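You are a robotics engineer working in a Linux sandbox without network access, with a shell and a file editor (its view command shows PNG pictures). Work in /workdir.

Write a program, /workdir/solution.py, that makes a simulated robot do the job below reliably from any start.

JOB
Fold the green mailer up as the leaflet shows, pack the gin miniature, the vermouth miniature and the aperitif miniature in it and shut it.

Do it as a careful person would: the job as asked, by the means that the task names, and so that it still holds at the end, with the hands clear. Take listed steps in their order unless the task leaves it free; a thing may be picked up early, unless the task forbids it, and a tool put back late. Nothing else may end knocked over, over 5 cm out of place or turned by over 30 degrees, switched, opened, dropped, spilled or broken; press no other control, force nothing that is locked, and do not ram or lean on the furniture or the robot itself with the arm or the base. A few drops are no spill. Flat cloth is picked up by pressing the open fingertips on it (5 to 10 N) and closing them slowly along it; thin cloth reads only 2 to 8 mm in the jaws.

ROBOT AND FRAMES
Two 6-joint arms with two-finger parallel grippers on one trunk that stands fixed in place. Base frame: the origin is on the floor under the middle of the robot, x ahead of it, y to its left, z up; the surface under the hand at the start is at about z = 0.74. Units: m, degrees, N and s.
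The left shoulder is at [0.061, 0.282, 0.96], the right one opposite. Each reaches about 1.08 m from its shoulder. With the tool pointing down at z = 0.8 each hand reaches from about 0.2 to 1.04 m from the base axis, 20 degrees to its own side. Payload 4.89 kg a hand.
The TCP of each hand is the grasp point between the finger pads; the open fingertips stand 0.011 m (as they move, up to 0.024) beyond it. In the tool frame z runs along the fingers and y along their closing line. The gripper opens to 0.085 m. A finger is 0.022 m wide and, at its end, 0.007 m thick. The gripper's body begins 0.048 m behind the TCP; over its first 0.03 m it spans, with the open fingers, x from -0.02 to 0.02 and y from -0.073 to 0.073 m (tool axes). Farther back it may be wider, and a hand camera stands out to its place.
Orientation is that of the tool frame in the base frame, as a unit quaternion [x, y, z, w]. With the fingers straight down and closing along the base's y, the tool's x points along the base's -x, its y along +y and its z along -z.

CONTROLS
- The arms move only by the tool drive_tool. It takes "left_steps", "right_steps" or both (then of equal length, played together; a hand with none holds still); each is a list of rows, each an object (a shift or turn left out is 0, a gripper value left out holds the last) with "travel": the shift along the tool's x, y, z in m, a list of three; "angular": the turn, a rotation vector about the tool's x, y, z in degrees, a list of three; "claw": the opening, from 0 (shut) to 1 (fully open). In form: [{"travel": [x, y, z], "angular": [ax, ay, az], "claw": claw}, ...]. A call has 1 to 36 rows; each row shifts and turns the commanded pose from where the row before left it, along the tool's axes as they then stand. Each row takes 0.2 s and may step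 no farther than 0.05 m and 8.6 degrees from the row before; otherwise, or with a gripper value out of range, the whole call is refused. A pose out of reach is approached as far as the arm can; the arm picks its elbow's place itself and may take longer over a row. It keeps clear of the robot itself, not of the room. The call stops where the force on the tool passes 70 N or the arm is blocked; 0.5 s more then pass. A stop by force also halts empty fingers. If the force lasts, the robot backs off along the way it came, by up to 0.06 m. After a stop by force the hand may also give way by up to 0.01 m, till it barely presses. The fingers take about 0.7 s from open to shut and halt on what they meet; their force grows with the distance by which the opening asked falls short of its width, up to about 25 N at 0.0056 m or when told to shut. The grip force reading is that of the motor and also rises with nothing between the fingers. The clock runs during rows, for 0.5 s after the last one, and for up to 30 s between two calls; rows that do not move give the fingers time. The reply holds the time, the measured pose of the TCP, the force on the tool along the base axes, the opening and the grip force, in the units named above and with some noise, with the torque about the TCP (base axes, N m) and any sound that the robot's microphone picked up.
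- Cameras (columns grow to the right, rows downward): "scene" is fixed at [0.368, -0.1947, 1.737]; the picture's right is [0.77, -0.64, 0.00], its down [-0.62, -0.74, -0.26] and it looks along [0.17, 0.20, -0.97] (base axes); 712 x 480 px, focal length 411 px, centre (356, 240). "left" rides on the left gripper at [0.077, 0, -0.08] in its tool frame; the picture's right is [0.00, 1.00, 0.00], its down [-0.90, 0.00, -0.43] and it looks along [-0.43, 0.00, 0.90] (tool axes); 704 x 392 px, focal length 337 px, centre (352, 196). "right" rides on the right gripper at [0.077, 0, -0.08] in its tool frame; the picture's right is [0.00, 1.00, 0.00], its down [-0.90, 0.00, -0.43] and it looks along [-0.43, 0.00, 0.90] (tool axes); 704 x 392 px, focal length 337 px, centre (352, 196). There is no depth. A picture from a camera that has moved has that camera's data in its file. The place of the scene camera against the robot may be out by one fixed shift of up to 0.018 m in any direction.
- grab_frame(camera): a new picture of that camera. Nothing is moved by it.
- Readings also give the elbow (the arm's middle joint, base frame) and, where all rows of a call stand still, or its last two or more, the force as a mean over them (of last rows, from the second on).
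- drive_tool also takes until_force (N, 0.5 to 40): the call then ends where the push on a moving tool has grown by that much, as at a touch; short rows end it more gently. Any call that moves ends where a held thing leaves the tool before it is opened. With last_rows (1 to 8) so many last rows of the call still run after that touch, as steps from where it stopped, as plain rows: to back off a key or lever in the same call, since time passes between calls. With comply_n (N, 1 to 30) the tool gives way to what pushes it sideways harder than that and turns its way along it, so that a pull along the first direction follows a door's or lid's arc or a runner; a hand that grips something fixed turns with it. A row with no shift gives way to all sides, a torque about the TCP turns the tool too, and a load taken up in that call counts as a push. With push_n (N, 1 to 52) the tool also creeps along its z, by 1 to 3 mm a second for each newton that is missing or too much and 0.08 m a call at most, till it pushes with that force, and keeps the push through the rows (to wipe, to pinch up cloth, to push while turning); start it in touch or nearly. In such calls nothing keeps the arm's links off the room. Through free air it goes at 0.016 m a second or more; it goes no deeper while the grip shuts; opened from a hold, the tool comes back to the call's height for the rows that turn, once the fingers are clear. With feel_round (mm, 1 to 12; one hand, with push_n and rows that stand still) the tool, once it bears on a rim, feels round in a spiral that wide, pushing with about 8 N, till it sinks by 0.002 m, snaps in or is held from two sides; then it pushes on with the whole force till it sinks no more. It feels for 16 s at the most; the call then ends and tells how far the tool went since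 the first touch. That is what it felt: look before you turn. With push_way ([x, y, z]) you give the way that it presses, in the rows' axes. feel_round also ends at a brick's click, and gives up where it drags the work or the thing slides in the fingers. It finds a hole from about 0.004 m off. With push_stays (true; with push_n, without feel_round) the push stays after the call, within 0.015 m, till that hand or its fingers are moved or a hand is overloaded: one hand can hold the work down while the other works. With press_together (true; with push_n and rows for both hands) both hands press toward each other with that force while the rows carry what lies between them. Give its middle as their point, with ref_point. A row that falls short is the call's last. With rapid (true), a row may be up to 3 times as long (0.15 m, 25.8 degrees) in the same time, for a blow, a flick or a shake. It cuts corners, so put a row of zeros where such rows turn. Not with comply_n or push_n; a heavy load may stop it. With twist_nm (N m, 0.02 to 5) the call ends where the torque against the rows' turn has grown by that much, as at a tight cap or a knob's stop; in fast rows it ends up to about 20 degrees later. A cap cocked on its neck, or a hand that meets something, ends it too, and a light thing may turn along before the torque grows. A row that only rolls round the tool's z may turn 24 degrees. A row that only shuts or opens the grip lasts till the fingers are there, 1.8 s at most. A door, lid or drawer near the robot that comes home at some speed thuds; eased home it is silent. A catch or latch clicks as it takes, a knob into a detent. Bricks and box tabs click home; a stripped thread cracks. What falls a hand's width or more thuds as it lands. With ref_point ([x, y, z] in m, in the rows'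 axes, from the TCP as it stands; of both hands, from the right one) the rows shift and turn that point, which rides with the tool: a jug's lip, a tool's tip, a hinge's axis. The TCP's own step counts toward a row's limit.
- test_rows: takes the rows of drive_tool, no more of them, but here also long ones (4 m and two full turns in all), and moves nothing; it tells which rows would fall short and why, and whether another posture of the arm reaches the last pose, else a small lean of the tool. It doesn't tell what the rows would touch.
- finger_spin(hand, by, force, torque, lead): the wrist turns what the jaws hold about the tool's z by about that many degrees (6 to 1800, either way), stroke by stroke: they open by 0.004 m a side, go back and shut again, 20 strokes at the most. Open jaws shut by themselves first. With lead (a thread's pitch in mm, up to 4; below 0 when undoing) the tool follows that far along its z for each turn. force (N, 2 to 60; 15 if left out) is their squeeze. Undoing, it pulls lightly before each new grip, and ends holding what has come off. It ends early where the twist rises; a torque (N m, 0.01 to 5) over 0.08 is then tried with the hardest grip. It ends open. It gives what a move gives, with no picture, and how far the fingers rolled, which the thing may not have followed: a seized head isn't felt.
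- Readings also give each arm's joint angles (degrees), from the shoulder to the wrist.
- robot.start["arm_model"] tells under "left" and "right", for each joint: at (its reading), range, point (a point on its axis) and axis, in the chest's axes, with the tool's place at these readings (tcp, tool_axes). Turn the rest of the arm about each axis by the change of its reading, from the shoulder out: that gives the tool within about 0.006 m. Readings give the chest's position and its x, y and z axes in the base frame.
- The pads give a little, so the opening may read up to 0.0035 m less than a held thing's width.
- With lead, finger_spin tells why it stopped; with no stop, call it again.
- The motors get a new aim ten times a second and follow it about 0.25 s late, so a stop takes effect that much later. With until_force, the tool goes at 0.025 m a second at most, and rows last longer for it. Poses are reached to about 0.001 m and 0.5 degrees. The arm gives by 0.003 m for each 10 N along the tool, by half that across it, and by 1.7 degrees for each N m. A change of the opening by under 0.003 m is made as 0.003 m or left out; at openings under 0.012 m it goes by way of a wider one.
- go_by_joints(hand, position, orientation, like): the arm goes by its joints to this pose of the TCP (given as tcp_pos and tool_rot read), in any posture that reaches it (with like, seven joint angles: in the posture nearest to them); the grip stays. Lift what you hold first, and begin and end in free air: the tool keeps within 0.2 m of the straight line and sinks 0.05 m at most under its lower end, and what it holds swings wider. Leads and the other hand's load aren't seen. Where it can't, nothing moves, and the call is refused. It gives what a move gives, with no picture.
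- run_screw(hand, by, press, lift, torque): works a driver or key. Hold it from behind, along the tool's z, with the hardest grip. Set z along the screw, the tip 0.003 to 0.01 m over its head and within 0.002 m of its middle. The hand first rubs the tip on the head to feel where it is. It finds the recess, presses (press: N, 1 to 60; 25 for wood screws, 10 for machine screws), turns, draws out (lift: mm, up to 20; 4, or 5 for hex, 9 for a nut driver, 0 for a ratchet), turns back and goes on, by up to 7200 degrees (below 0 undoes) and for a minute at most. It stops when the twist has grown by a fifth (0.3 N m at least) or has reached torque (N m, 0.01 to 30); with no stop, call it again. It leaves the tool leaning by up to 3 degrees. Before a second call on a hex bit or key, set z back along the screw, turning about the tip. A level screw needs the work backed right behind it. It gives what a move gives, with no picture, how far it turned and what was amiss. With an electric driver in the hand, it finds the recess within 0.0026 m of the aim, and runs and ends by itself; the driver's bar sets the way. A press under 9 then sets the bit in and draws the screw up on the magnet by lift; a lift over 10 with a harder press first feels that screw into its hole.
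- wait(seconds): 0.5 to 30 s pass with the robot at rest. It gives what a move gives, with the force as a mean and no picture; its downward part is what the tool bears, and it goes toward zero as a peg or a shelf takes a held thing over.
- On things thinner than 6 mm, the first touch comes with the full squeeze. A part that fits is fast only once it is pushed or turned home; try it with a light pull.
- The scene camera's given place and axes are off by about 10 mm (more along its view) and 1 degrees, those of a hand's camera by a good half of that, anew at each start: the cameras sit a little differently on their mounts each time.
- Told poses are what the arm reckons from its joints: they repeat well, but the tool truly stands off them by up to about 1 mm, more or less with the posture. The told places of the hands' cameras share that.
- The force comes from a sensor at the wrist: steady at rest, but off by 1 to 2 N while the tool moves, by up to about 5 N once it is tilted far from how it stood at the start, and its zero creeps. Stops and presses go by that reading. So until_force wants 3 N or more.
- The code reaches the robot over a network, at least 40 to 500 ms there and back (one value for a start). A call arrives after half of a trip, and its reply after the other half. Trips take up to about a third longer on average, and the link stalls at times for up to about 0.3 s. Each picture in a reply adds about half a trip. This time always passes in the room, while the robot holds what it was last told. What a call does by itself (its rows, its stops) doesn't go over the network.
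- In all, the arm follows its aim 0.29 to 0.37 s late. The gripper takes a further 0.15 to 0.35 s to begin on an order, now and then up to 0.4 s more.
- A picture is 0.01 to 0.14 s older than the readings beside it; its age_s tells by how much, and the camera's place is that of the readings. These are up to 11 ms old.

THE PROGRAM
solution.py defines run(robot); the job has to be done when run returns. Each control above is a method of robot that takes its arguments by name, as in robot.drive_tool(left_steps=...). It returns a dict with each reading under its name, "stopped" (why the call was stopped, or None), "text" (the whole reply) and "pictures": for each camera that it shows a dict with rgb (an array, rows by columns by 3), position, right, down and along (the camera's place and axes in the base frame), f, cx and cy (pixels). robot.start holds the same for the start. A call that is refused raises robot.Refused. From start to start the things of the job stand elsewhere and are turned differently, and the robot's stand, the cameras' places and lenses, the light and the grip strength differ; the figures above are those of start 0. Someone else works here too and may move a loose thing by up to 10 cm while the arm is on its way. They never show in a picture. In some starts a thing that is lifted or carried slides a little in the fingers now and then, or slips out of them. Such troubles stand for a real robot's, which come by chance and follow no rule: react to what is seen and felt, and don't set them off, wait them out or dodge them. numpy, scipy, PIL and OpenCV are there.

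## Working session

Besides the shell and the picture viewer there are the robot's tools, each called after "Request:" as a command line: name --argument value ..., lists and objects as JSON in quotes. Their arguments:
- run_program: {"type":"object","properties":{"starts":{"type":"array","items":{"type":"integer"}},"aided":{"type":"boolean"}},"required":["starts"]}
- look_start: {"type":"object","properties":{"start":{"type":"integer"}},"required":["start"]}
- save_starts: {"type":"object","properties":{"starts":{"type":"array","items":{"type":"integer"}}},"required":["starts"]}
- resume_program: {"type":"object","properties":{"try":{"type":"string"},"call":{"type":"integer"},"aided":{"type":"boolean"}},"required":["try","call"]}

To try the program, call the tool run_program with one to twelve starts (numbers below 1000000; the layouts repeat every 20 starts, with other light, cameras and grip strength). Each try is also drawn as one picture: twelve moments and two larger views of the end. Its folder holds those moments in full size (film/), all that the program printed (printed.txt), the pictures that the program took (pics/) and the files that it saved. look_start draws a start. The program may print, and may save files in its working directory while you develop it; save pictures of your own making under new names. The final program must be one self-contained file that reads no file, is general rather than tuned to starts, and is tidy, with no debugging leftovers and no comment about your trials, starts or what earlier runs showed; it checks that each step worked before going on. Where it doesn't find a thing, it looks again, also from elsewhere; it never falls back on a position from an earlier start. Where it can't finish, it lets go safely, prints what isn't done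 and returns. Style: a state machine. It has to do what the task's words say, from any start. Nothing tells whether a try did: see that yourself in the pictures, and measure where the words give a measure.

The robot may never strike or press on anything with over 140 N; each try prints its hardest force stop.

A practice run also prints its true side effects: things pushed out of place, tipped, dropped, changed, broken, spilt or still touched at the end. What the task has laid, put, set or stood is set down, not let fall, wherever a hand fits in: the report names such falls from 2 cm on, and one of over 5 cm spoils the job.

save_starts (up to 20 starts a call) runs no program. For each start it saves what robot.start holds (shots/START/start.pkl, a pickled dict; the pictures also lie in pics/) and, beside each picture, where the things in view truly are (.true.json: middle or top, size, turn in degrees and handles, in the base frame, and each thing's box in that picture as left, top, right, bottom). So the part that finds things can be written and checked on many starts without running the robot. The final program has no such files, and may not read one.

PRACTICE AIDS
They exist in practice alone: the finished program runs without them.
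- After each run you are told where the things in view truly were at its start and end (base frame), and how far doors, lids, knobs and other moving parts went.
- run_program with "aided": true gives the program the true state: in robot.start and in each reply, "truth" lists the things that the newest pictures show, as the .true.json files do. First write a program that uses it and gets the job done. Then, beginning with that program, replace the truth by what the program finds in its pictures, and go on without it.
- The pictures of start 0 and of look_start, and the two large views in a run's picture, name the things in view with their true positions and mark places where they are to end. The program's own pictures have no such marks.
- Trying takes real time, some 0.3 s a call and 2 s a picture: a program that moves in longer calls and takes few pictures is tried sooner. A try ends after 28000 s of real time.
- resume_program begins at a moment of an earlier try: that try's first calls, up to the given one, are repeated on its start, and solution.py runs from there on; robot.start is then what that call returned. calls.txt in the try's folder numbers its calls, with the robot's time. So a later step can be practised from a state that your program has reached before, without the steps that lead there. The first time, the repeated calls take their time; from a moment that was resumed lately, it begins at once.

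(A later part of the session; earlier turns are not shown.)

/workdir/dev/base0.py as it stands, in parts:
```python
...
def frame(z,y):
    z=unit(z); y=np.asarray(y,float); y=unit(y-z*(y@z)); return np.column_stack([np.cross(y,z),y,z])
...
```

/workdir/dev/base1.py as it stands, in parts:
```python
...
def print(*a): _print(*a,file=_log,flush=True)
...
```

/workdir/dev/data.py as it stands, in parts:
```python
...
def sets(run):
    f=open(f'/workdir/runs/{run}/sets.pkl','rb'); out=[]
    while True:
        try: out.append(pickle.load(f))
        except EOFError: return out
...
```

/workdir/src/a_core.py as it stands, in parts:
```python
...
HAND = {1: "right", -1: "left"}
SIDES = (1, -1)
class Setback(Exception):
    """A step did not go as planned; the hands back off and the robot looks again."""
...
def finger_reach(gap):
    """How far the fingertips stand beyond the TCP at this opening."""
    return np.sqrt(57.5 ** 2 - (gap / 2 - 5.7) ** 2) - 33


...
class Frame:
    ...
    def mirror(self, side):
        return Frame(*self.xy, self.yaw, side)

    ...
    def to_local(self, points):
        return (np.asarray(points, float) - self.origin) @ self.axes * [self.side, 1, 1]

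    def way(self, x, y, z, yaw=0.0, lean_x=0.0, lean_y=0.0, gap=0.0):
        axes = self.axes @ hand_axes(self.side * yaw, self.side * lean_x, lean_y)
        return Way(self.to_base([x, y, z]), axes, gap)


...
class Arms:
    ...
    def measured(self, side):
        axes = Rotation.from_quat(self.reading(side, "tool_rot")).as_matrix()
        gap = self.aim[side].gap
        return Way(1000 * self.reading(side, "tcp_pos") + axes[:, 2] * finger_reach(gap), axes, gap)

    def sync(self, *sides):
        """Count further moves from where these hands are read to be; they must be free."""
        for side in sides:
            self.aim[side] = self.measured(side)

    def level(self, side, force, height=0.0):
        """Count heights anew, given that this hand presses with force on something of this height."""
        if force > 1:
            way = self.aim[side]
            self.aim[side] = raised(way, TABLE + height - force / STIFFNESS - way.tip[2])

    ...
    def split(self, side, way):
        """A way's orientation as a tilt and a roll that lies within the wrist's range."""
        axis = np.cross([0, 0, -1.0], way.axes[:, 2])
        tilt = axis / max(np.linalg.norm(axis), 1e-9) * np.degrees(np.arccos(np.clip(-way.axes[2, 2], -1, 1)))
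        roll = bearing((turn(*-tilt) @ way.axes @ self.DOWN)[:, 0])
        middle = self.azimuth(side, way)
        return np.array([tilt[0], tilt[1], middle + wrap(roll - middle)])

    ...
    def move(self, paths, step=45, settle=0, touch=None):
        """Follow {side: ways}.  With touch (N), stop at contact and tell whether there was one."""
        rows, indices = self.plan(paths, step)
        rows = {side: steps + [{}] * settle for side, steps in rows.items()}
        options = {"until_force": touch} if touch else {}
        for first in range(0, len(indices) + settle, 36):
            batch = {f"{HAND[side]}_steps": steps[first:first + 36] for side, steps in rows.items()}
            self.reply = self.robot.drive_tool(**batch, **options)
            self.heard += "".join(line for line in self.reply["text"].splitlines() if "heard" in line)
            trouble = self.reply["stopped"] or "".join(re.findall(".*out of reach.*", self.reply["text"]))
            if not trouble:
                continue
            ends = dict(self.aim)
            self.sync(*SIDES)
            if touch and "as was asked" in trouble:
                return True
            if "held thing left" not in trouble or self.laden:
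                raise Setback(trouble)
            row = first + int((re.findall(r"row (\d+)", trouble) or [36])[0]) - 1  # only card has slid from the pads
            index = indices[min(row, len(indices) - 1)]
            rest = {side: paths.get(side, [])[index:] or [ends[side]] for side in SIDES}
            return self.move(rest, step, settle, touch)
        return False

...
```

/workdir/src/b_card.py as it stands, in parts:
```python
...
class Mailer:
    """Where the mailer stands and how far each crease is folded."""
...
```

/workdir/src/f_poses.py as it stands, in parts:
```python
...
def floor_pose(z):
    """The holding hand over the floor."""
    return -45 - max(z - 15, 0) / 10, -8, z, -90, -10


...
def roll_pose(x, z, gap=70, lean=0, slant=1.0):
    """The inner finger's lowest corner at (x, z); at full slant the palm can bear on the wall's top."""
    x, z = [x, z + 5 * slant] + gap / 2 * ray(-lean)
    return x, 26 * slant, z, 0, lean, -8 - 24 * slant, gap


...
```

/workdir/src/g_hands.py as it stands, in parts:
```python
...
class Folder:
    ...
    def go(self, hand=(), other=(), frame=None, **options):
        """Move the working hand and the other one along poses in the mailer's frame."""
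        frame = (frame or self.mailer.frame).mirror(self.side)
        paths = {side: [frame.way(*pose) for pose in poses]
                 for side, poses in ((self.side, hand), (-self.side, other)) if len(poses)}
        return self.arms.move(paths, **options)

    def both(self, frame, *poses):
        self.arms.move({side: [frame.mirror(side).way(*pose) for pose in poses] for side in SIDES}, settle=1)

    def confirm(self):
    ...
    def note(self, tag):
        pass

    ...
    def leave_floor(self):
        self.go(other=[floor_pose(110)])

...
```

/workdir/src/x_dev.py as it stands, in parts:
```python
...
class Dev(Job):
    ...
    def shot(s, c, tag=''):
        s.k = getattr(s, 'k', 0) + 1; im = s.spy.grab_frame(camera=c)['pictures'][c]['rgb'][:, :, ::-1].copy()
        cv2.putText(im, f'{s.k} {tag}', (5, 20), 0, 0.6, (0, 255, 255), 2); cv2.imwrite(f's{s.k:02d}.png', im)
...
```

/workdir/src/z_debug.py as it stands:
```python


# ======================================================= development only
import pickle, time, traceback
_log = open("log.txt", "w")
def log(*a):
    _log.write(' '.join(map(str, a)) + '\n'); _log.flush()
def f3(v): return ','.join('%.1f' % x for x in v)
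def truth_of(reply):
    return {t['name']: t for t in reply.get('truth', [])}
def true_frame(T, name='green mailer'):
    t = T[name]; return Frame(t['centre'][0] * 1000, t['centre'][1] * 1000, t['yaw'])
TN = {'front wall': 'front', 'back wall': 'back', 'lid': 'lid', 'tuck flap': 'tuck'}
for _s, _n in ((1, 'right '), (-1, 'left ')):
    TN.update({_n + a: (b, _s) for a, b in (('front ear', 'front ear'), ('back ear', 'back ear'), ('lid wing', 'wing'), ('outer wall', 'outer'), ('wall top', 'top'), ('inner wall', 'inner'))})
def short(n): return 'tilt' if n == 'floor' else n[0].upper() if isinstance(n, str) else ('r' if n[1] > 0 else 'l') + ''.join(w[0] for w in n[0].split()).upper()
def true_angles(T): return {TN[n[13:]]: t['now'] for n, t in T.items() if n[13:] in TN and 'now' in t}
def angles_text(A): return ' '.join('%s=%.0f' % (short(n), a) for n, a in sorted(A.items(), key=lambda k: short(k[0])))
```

View /workdir/runs/091_start100/film.png

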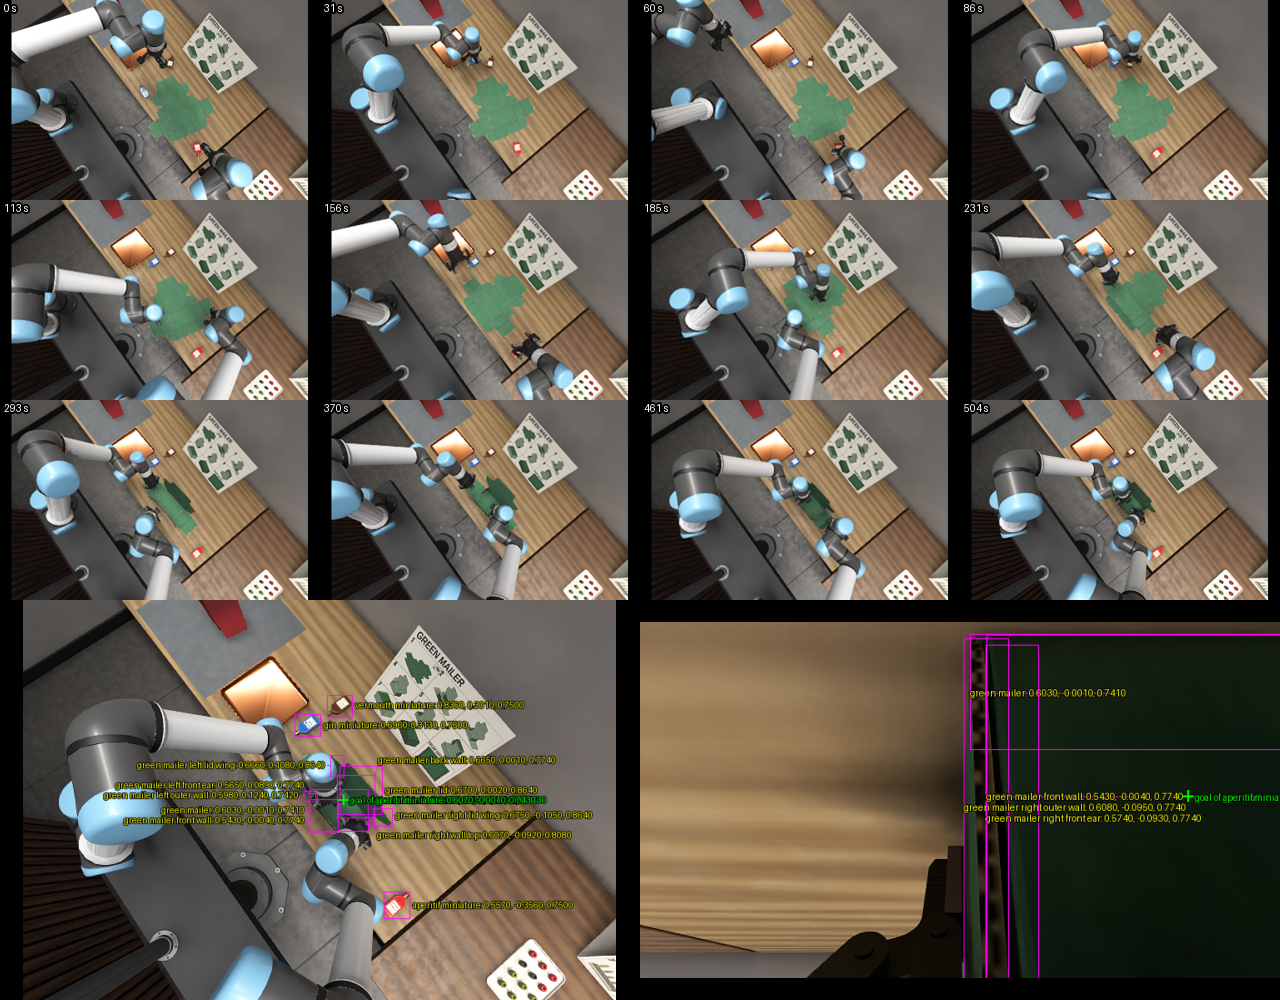

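```bash
cd /workdir; cat > /tmp/t.py <<'E'
import sys; sys.path.insert(0,'/workdir/dev')
from data import *
import zlib
for p in sorted(glob.glob('/workdir/runs/08[04569]*/sets.pkl')):
    run=p.split('/')[-2]; S=pickle.load(open(f'/workdir/runs/{run}/saved.pkl','rb')); D={1:[],-1:[]}; A=[]; ref={}
    for x in sets(run):
        if x['tag']=='confirm' or x['n'] not in S: continue
        aim=pickle.loads(zlib.decompress(S[x['n']]))['_'][3]
        for side in SIDES:
            tip,axes,gap=aim[side]; tcp=np.array(tip)-axes[:,2]*finger_reach(gap)
            c=x['pics'][HAND[side]]; d=axes.T@(1000*np.array(c['position'])-tcp)-[77,0,-80]; ref.setdefault(side,d*0); D[side].append(axes@(d-ref[side]))
    print(run,*[HAND[s][0]+' first %s max %s'%(D[s][0],np.array(D[s])[np.argmax(np.linalg.norm(np.array(D[s])-D[s][0],axis=1))]-D[s][0]) for s in SIDES])
E
python3 /tmp/t.py
```

```text
080_start25 r first [-0.4 -0.1  0.7] max [-1.6 -1.9 -2.8] l first [-0.3 -0.2 -0.6] max [-0.8 -0.3 -1.7]
080_start29 r first [ 1.3 -0.1  1. ] max [ 1.3 -0.1  1.4] l first [ 0.3 -1.   0. ] max [ 0.2 -0.9 -3.7]
080_start30 r first [-0.8  1.   0.8] max [-0.4 -2.  -1.9] l first [ 0.2 -1.1 -0.6] max [-1.4  0.3 -1.4]
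080_start31 r first [ 0.3  4.  -0.7] max [-3.  -1.7 -2.3] l first [ 0.8  0.3 -0.6] max [-0.9 -1.8 -0.5]
080_start32 r first [-0.4  1.5  1.3] max [ 0.7 -0.9 -1.7] l first [ 1.1  0.1 -0.6] max [ 1.7  1.3 -0. ]
080_start34 r first [0.9 0.2 0.9] max [-1.  -3.  -3.6] l first [-1.3 -0.6 -0.1] max [ 0.   0.5 -2.5]
084_start21 r first [-0.4  1.4  0.3] max [ 1.1 -1.4  0.5] l first [ 1.4  0.3 -0.6] max [-1.8 -0.3 -1.1]
084_start28 r first [-0.9 -0.7  0.1] max [-1.4 -1.5 -1. ] l first [-1.1 -0.4 -0.5] max [ 0.5  1.1 -2.1]
084_start36 r first [-0.7 -0.4  1.3] max [-0.5 -1.4 -2.5] l first [-1.9 -0.9 -2.6] max [2.9 2.8 2.1]
084_start37 r first [ 0.4 -0.9  1.2] max [-2.  -0.3 -3.9] l first [-0.7  0.7 -0.7] max [ 1.  -1.9  0.9]
084_start38 r first [0.5 1.5 1.2] max [ 1.7 -1.4  1.3] l first [ 1.  -1.5 -0.1] max [-2.   2.2 -1.5]
084_start39 r first [-0.8 -0.8  0.8] max [-4.3 -1.4 -1.8] l first [-1.   0.5 -0.3] max [-0.3 -2.  -1.7]
085_start20 r first [ 0.1  0.6 -0.2] max [-1.5 -0.1 -1.2] l first [ 1.3 -4.8 -2.8] max [-0.9 -3.4 -1.6]
086_start23 r first [0.7 0.2 1.5] max [-0.2  0.8 -3.5] l first [-0.7 -1.9 -0.8] max [ 1.2 -1.9 -1.9]
086_start24 r first [-1.2  0.5  0.5] max [ 1.1 -0.9 -1.8] l first [ 0.2  0.8 -0.4] max [-1.2 -2.4 -0.7]
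086_start26 r first [1.7 0.3 0.8] max [-2.9  0.6  0.3] l first [ 0.7 -0.4 -0.6] max [ 1.5 -0.4 -1.1]
086_start27 r first [0.4 0.5 1. ] max [-0.8 -0.3 -1.8] l first [ 0.8 -0.1 -1.3] max [-0.7 -2.3  0.6]
086_start33 r first [-0.  -0.1  0.1] max [ 0.7 -0.1  2.5] l first [ 1.2 -0.6 -0.6] max [-0.5  2.3 -1.7]
086_start35 r first [-0.4  1.5  0.6] max [ 1.  -1.7 -1.1] l first [ 2.3  0.1 -0.8] max [-0.3 -1.5 -2.6]
089_start33 r first [-0.4  1.7  0.8] max [ 1.  -3.3 -2.2] l first [ 0.2  0.5 -0.2] max [ 4.6 -2.4 -2.3]
```

```bash
cd /workdir; sed -i "s|    print(run,\*.*|    if run in ('085_start20','089_start33','084_start39','080_start34','080_start31'): print(run); [print(HAND[s][0],' '.join('%.0f,%.0f,%.0f'%tuple(d) for d in D[s])) for s in SIDES]|" /tmp/t.py; python3 /tmp/t.py
```

```text
080_start31
r 0,4,-1 -1,4,-1 -0,3,-1 -2,3,-1 -2,3,-2 -2,3,-3 -2,2,-3 -3,2,-3 -2,2,-1 -1,4,-2 0,4,-1 -0,3,-1 -1,3,-1 -0,3,-1 -0,3,-2 -0,3,-1 -1,3,-1 -0,3,-2 -0,4,-2
l 1,0,-1 0,-1,-1 0,-0,-0 0,-1,-1 1,-1,-2 -0,-1,-1 -0,-1,-2 -0,-0,-1 0,0,-2 1,1,0 1,-0,-1 0,0,-0 0,-0,-1 0,-0,-0 1,0,-1 0,0,-1 -0,-0,-1 0,-0,-1 1,-0,-1
080_start34
r 1,0,1 1,-1,-0 0,-1,1 0,-2,1 1,-1,1 1,-1,0 2,-2,1 2,-2,2 2,-2,1 2,-3,-1 1,-3,-2 1,-3,-2 -0,-3,-3 1,-3,-2 1,-2,-0 0,-2,-0 1,-2,2 0,-1,1 0,-1,1 1,-1,0 1,0,1 0,-0,1 1,-1,1 0,-1,-0
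l -1,-1,-0 -1,-0,-0 -2,0,0 -2,-0,-0 -0,-1,-1 -1,-0,-0 -2,-0,-1 -2,-1,-0 -2,-1,-1 -3,-1,-1 -2,-1,-1 -2,-1,-1 -1,-1,-1 -2,-1,-1 -2,-1,-1 -3,-0,-1 -3,1,-1 -0,-0,-1 -1,-1,-2 -1,-0,-3 -1,-0,-1 -1,-0,-1 -1,0,-1 -1,-1,-1
084_start39
r -1,-1,1 -0,-1,1 -1,-2,1 -2,-2,0 -4,-2,0 -2,-2,-1 -2,-2,1 -3,-3,-0 -2,-3,1 -4,-3,-1 -5,-2,-1 -5,-3,-1 1,-1,-0 0,-1,2 -0,-1,1 0,-2,0 0,-2,0 -0,-2,1 -1,0,2 1,-0,-0
l -1,0,-0 -1,-1,-0 -2,-1,-0 -1,-1,-1 -1,-1,-2 -1,-1,-1 -1,-2,-2 -2,-1,-1 -1,-0,-1 -1,-0,-1 -1,-0,-1 -1,0,-2 -2,-1,-0 -2,0,-1 -1,0,-0 -1,-0,-0 -1,-1,-0 -1,-1,-1 -2,-0,-1 -1,-0,-1
085_start20
r 0,1,-0 -0,1,0 0,1,1 -1,1,0 -0,1,-1 -0,1,-1 -0,1,-2 -1,1,0 -0,0,0 0,0,-0 -1,1,-1 -1,1,0 -0,1,0 0,1,-0 0,1,0 0,0,1 0,0,0 0,-0,1 0,-0,-1
l 1,-5,-3 0,-5,-3 1,-5,-3 2,-5,-3 2,-6,-3 2,-5,-3 1,-7,-3 2,-7,-4 1,-6,-4 1,-7,-4 2,-7,-3 1,-7,-3 0,-8,-4 -2,-4,-3 0,-3,-3 1,-4,-3 -1,-3,-3 0,-3,-4 -0,-3,-3
089_start33
r -0,2,1 0,0,-0 2,1,0 0,1,-1 0,0,-0 1,0,-0 -1,-0,-2 -0,-0,-2 -0,0,-1 -1,-1,-1 1,-2,-1 -0,1,1 -1,1,1 -0,1,-0 0,0,0 -1,1,0 -1,2,1 1,2,2 0,2,1 0,2,1 -0,1,-1
l 0,0,-0 1,-0,0 2,0,0 4,-1,-0 3,-0,-1 4,-0,-2 4,-1,-2 4,-2,-2 4,-1,-3 4,-2,-2 5,-2,-2 0,-0,-1 0,1,-2 1,-0,-2 1,-0,-2 0,2,-1 1,0,-0 1,0,0 1,0,-1 2,0,-1 0,1,-1
```

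```bash
cd /workdir; cat > /tmp/t2.py <<'E'
import sys; sys.path.insert(0,'/workdir/dev')
from data import *
import zlib
for run in ('085_start20','089_start33','084_start39','080_start34'):
    S=pickle.load(open(f'/workdir/runs/{run}/saved.pkl','rb')); D={1:[],-1:[]}; ref={}
    for x in sets(run):
        if x['tag']=='confirm' or x['n'] not in S: continue
        aim=pickle.loads(zlib.decompress(S[x['n']]))['_'][3]
        for side in SIDES:
            tip,axes,gap=aim[side]; c=x['pics'][HAND[side]]; M=axes.T@np.array([c[k] for k in ('right','down','along')]).T
            ref.setdefault(side,M); D[side].append(axes@Rotation.from_matrix(M@ref[side].T).as_rotvec(True))
    print(run); [print(HAND[s][0],' '.join('%.1f,%.1f,%.1f'%tuple(d) for d in D[s][::2])) for s in SIDES]
E
python3 /tmp/t2.py
```

```text
085_start20
r -0.0,-0.0,0.0 -0.3,0.3,0.1 0.1,0.1,-0.3 -0.1,0.2,-0.1 -0.1,0.2,-0.0 -0.2,0.0,-0.2 -0.2,0.4,0.0 -0.0,0.2,-0.0 0.0,0.2,0.2 0.2,0.0,0.0
l 0.0,0.0,0.0 0.1,0.1,0.2 -0.2,-0.1,-0.0 -0.0,0.3,0.1 -0.1,0.1,0.2 -0.0,0.0,-0.0 -0.2,0.2,0.1 -0.3,0.2,-0.4 -0.1,-0.0,-0.2 -0.3,0.2,-0.0
089_start33
r -0.0,-0.0,-0.0 0.2,0.4,0.5 0.4,0.4,0.2 0.2,0.5,-0.1 0.5,0.5,-0.1 0.5,0.4,0.2 0.1,0.2,0.5 0.7,-0.1,0.1 -0.0,-0.2,0.3 -0.0,0.3,0.4 0.2,0.4,0.1
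l 0.0,0.0,-0.0 0.1,-0.0,-0.4 -0.2,-0.4,-0.4 -0.3,-0.1,-0.6 -0.2,-0.2,-0.3 -0.3,-0.3,-0.7 -0.2,-0.3,-0.1 -0.2,0.1,-0.2 -0.0,0.0,-0.3 -0.1,-0.2,-0.4 -0.2,-0.2,-0.0
084_start39
r 0.0,0.0,-0.0 -0.0,0.3,-0.0 0.2,-0.1,-0.2 0.1,0.2,0.1 -0.0,0.1,0.2 0.1,0.1,-0.1 0.1,0.1,0.4 0.2,0.1,0.2 0.3,0.3,0.0 0.2,0.2,0.4
l 0.0,0.0,-0.0 0.1,-0.1,0.4 -0.2,-0.3,0.1 -0.0,-0.2,0.3 -0.2,-0.2,0.1 0.1,-0.2,0.1 0.2,-0.4,0.4 0.3,-0.1,0.2 0.2,-0.4,0.0 0.2,-0.1,-0.1
080_start34
r -0.0,0.0,-0.0 0.5,-0.1,-0.0 0.3,-0.1,0.1 0.4,-0.1,0.1 0.5,0.0,0.2 0.4,-0.2,0.3 0.5,-0.1,-0.0 0.3,-0.2,-0.0 0.3,-0.1,0.3 0.2,-0.1,0.0 0.2,0.2,0.2 0.3,0.1,0.1
l 0.0,0.0,-0.0 0.0,0.1,-0.2 0.0,0.3,0.0 -0.3,0.3,0.3 -0.2,0.4,0.3 -0.1,0.4,0.2 -0.0,0.3,0.4 -0.0,0.1,0.3 -0.3,0.0,0.5 -0.2,0.3,-0.1 -0.2,0.3,0.2 -0.3,0.5,0.1
```

```bash
cd /workdir; python3 - <<'E'
def sub(f,a,b):
    s=open(f).read(); assert s.count(a)==1,(f,a,s.count(a)); open(f,'w').write(s.replace(a,b))
A='src/a_core.py'
sub(A,'''    def level(self, side, force, height=0.0):
''','''    def trim(self):
        """Take out the error that the rows have added up; the hands must be free and at rest."""
        for side in SIDES:
            self.aim[side] = self.aim[side]._replace(tip=self.measured(side).tip)

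    def level(self, side, force, height=0.0):
''')
sub(A,'''        """Follow {side: ways}.  With touch (N), stop at contact and tell whether there was one."""
''','''        """Follow {side: ways}.  With touch (N), stop at contact and tell whether there was one.

        The move goes on where only card has slid from the pads, and once after a jolt to a resting hand.
        """
''')
sub(A,'''            if "held thing left" not in trouble or self.laden:
                raise Setback(trouble)
            row = first + int((re.findall(r"row (\\d+)", trouble) or [36])[0]) - 1  # only card has slid from the pads
''','''            jolt = any(f"({HAND[side]} hand): the force" in trouble for side in SIDES if side not in paths)
            if self.laden or not (jolt or "held thing left" in trouble):
                raise Setback(trouble)
            row = first + int((re.findall(r"row (\\d+)", trouble) or [36])[0]) - 1
''')
sub('src/g_hands.py','''        self.arms.move({side: [frame.mirror(side).way(*pose) for pose in poses] for side in SIDES}, settle=1)
''','''        """Take both hands along mirrored poses in free air."""
        self.arms.move({side: [frame.mirror(side).way(*pose) for pose in poses] for side in SIDES}, settle=3)
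        self.arms.trim()
''')
E
grep -n 'self.both' src/*.py
cat > /tmp/e.py <<'E'
def experiment(J):
    R = J.spy; log(R.start['text'][:1500])
    J.shot('scene')
    J.mailer = Mailer(true_frame(R.T)); J.side = 1
    J.note('start', 1)
    J.arms.aim[1] = J.arms.aim[1]._replace(gap=20.0); J.arms.aim[-1] = J.arms.aim[-1]._replace(gap=0.0); J.arms.sync(*SIDES)
    x, y, _ = J.mailer.frame.to_local(J.arms.aim[-1].tip)
    J.go([roll_pose(76, 15, 20)], [(x, y, *floor_pose(-1.5)[2:])], step=4, settle=3); J.note('again', 1)
    J.go([roll_pose(80, 16, 16)], step=4, settle=3); J.note('pad', 1)
    for pad in ((84, 17, 12), (90, 18, 0), (90, 9, 0), (85.5, -2, 12)):
        J.go([roll_pose(*pad)], step=3, settle=4); J.note('pinched')
    J.go([roll_pose(84, 10, 14), roll_pose(70, 15, 40), roll_pose(60, 15, 60)], step=4, settle=2); J.note('pinched')
    J.go([roll_pose(60, 100, 60, slant=0.3)], step=15); J.leave_floor(); J.shot('scene'); J.note('end')
E
dev/mk -e /tmp/e.py
```

```text
src/i_job.py:64:        self.both(Frame(620, 0, SQUARE), VANTAGES[2 + earlier])
src/i_job.py:70:            self.both(frame, pose)
src/i_job.py:89:        self.both(Frame(np.clip(x, 470, 720), np.clip(y, -150, 150), SQUARE), pose)
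```

Request:
resume_program --try "090_start100" --call 220 --aided true

```text
start 100: the program ran to its end; ended at 518 s after 12 calls; force stops 1, the hardest at 70 N; side effects: none; picture: runs/092_start100/film.png
truly, at the start (base frame, m): green mailer middle [0.614, -0.12, 0.742], turned -14.0 degrees; gin miniature middle [0.52, 0.189, 0.75], turned -7.0 degrees; green mailer inside top [0.615, -0.116, 0.743], turned -14.0 degrees; vermouth miniature middle [0.805, 0.244, 0.75], turned -55.0 degrees; aperitif miniature middle [0.56, -0.345, 0.75], turned 149.0 degrees; green mailer front wall middle [0.592, -0.208, 0.742], turned to -0.0 degrees (shut 90.0, open 0.0); green mailer left front ear middle [0.48, -0.179, 0.742], turned to -0.0 degrees (shut 90.0, open 0.0); green mailer right front ear middle [0.705, -0.235, 0.742], turned to -0.0 degrees (shut 90.0, open 0.0); green mailer tuck flap middle [0.679, 0.14, 0.742], turned to 0.0 degrees (shut 90.0, open 0.0); green mailer lid middle [0.658, 0.056, 0.742], turned to 0.0 degrees (shut 90.0, open 0.0); green mailer left lid wing middle [0.555, 0.082, 0.742], turned to 0.0 degrees (shut 90.0, open 0.0); green mailer left outer wall middle [0.492, -0.089, 0.742], turned to -0.1 degrees (shut 90.0, open 0.0); green mailer right outer wall middle [0.737, -0.15, 0.742], turned to -0.0 degrees (shut 90.0, open 0.0); green mailer right lid wing middle [0.761, 0.031, 0.742], turned to -0.0 degrees (shut 90.0, open 0.0); green mailer left wall top middle [0.457, -0.081, 0.742], turned to -0.0 degrees (shut 90.0, open 0.0); green mailer right wall top middle [0.771, -0.159, 0.742], turned to -0.0 degrees (shut 90.0, open 0.0)
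truly, at the end (base frame, m): green mailer middle [0.605, -0.001, 0.741], turned -88.0 degrees; gin miniature middle [0.696, 0.313, 0.75], turned 89.0 degrees; green mailer inside top [0.609, -0.001, 0.743], turned -88.0 degrees; vermouth miniature middle [0.836, 0.301, 0.75], turned 89.0 degrees; aperitif miniature middle [0.557, -0.356, 0.75], turned -90.0 degrees; green mailer right wall top middle [0.609, -0.091, 0.807], turned to 88.4 degrees (shut 90.0, open 0.0); green mailer right lid wing middle [0.672, -0.104, 0.864], turned to 0.1 degrees (shut 90.0, open 0.0); green mailer right inner wall middle [0.608, -0.087, 0.775], turned to 91.0 degrees (shut 90.0, open 0.0); green mailer right outer wall middle [0.609, -0.095, 0.774], turned to 89.6 degrees (shut 90.0, open 0.0); green mailer left lid wing middle [0.663, 0.108, 0.864], turned to 0.0 degrees (shut 90.0, open 0.0); green mailer right front ear middle [0.575, -0.093, 0.774], turned to 89.5 degrees (shut 90.0, open 0.0); green mailer lid middle [0.667, 0.002, 0.864], turned to 1.1 degrees (shut 90.0, open 0.0); green mailer left front ear middle [0.567, 0.089, 0.774], turned to 85.9 degrees (shut 90.0, open 0.0); green mailer left back ear middle [0.635, 0.092, 0.774], turned to 85.1 degrees (shut 90.0, open 0.0); green mailer tuck flap middle [0.669, 0.002, 0.95], turned to 1.3 degrees (shut 90.0, open 0.0); green mailer front wall middle [0.545, -0.004, 0.774], turned to 87.9 degrees (shut 90.0, open 0.0)
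truly, parts that move: green mailer front wall turns from 90 (shut) to 0 (open) degrees: -0 at the start, -0 to 87.9 on the way, 87.9 at the end; green mailer left front ear turns from 90 (shut) to 0 (open) degrees: -0 at the start, -0 to 85.9 on the way, 85.9 at the end; green mailer right front ear turns from 90 (shut) to 0 (open) degrees: -0 at the start, -0 to 89.7 on the way, 89.5 at the end; green mailer tuck flap turns from 90 (shut) to 0 (open) degrees: 0 at the start, 0 to 1.3 on the way, 1.3 at the end; green mailer lid turns from 90 (shut) to 0 (open) degrees: 0 at the start, 0 to 1.1 on the way, 1.1 at the end; green mailer left lid wing turns from 90 (shut) to 0 (open) degrees: 0 at the start, 0 to 0 on the way, 0 at the end; green mailer left outer wall turns from 90 (shut) to 0 (open) degrees: -0.1 at the start, -0.1 to 0.5 on the way, 0.4 at the end; green mailer right outer wall turns from 90 (shut) to 0 (open) degrees: -0 at the start, -0 to 90.1 on the way, 89.6 at the end
```

```bash
cd /workdir; grep -v -E 'chest|elbow|joint|tool_rot' runs/092_start100/log.txt | cut -c1-260; grep -h -o 'Setback.*held thing.*' runs/*/log.txt | sort | uniq -c | head -3
```

```text
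clock: 499.1
left_tcp_pos: [0.5943, 0.0452, 0.7692]
left_wrist_force: [0.2, 0.2, 1.5]
left_mean force: [-3.31, -0.17, 21.11]
left_moment: [0.11, 0.05, -0.01]
left_gripper_width: 0.0
left_grasp_force: 21.1
right_tcp_pos: [0.6196, -0.0854, 0.7789]
right_wrist_force: [-0.7, -2.7, 0.8]
right_mean force: [-0.84, 5.32, -0.92]
right_moment: [0.18, -0.04, 0.09]
right_gripper_width: 0.0221
right_grasp_force: 5.5
stops so far: 1, the hardest at 70 N
stopped in row 3 (left hand): the force on the tool passed its limit at 70 N (the readings are from after the stop); the commanded pose is now the measured one
  #2 start r 83.4,25.3,18.5 F 2.7,0.1,2.9 w22 | l -42.1,-8.0,5.4 F 0.1,0.7,0.8 B=86 F=88 lBE=85 lFE=86 rFE=90 rI=85 rO=89 rT=82 
  #3 again r 84.5,25.4,19.0 F -1.0,-1.0,-3.3 w21 | l -41.8,-7.9,5.0 F -1.1,-3.5,16.1 rI=88 rT=80 
  #4 pad r 86.4,25.9,19.4 F -3.6,-0.1,-3.6 w18 | l -41.6,-7.4,4.9 F 1.0,-1.2,15.6 rI=96 rT=75 
  #5 pinched r 88.4,26.0,20.9 F -2.4,-0.2,-4.2 w13 | l -41.4,-7.3,5.0 F 1.8,-1.0,15.5 rI=106 rT=70 
  #6 pinched r 89.9,26.1,21.9 F 3.7,-0.2,-3.6 w9 | l -41.6,-7.2,5.1 F -0.1,-1.6,15.9 rI=109 
  #7 pinched r 89.9,26.2,20.2 F 4.4,0.4,13.8 w9 | l -41.6,-7.1,4.8 F 0.1,-0.7,14.6  
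  #8 pinched r 89.5,25.1,11.6 F -1.3,-2.7,20.2 w12 | l -41.6,-7.1,4.8 F 0.3,-0.0,14.4 B=88 rI=92 rT=88 heard: click, click
  #9 pinched r 89.3,25.3,19.5 F 0.7,-0.6,-0.9 w60 | l -41.6,-7.0,4.8 F -0.1,-0.8,15.0  heard: click, click
  #12 end r 89.3,6.8,100.5 F -0.2,0.2,0.1 w60 | l -54.8,-8.5,109.6 F 0.8,0.5,-0.2  
      1 Setback while packing the miniatures: stopped in row 6 (left hand): the held thing left the tool; the commanded pose is now the measured one
      1 Setback while packing the miniatures: stopped in row 6 (right hand): the held thing left the tool; the commanded pose is now the measured one
```

```bash
cd /workdir; dev/final; cp solution.py /tmp/final_v2.py; cp solution.py dev/final_v2.py
```

```text
1559 lines
```

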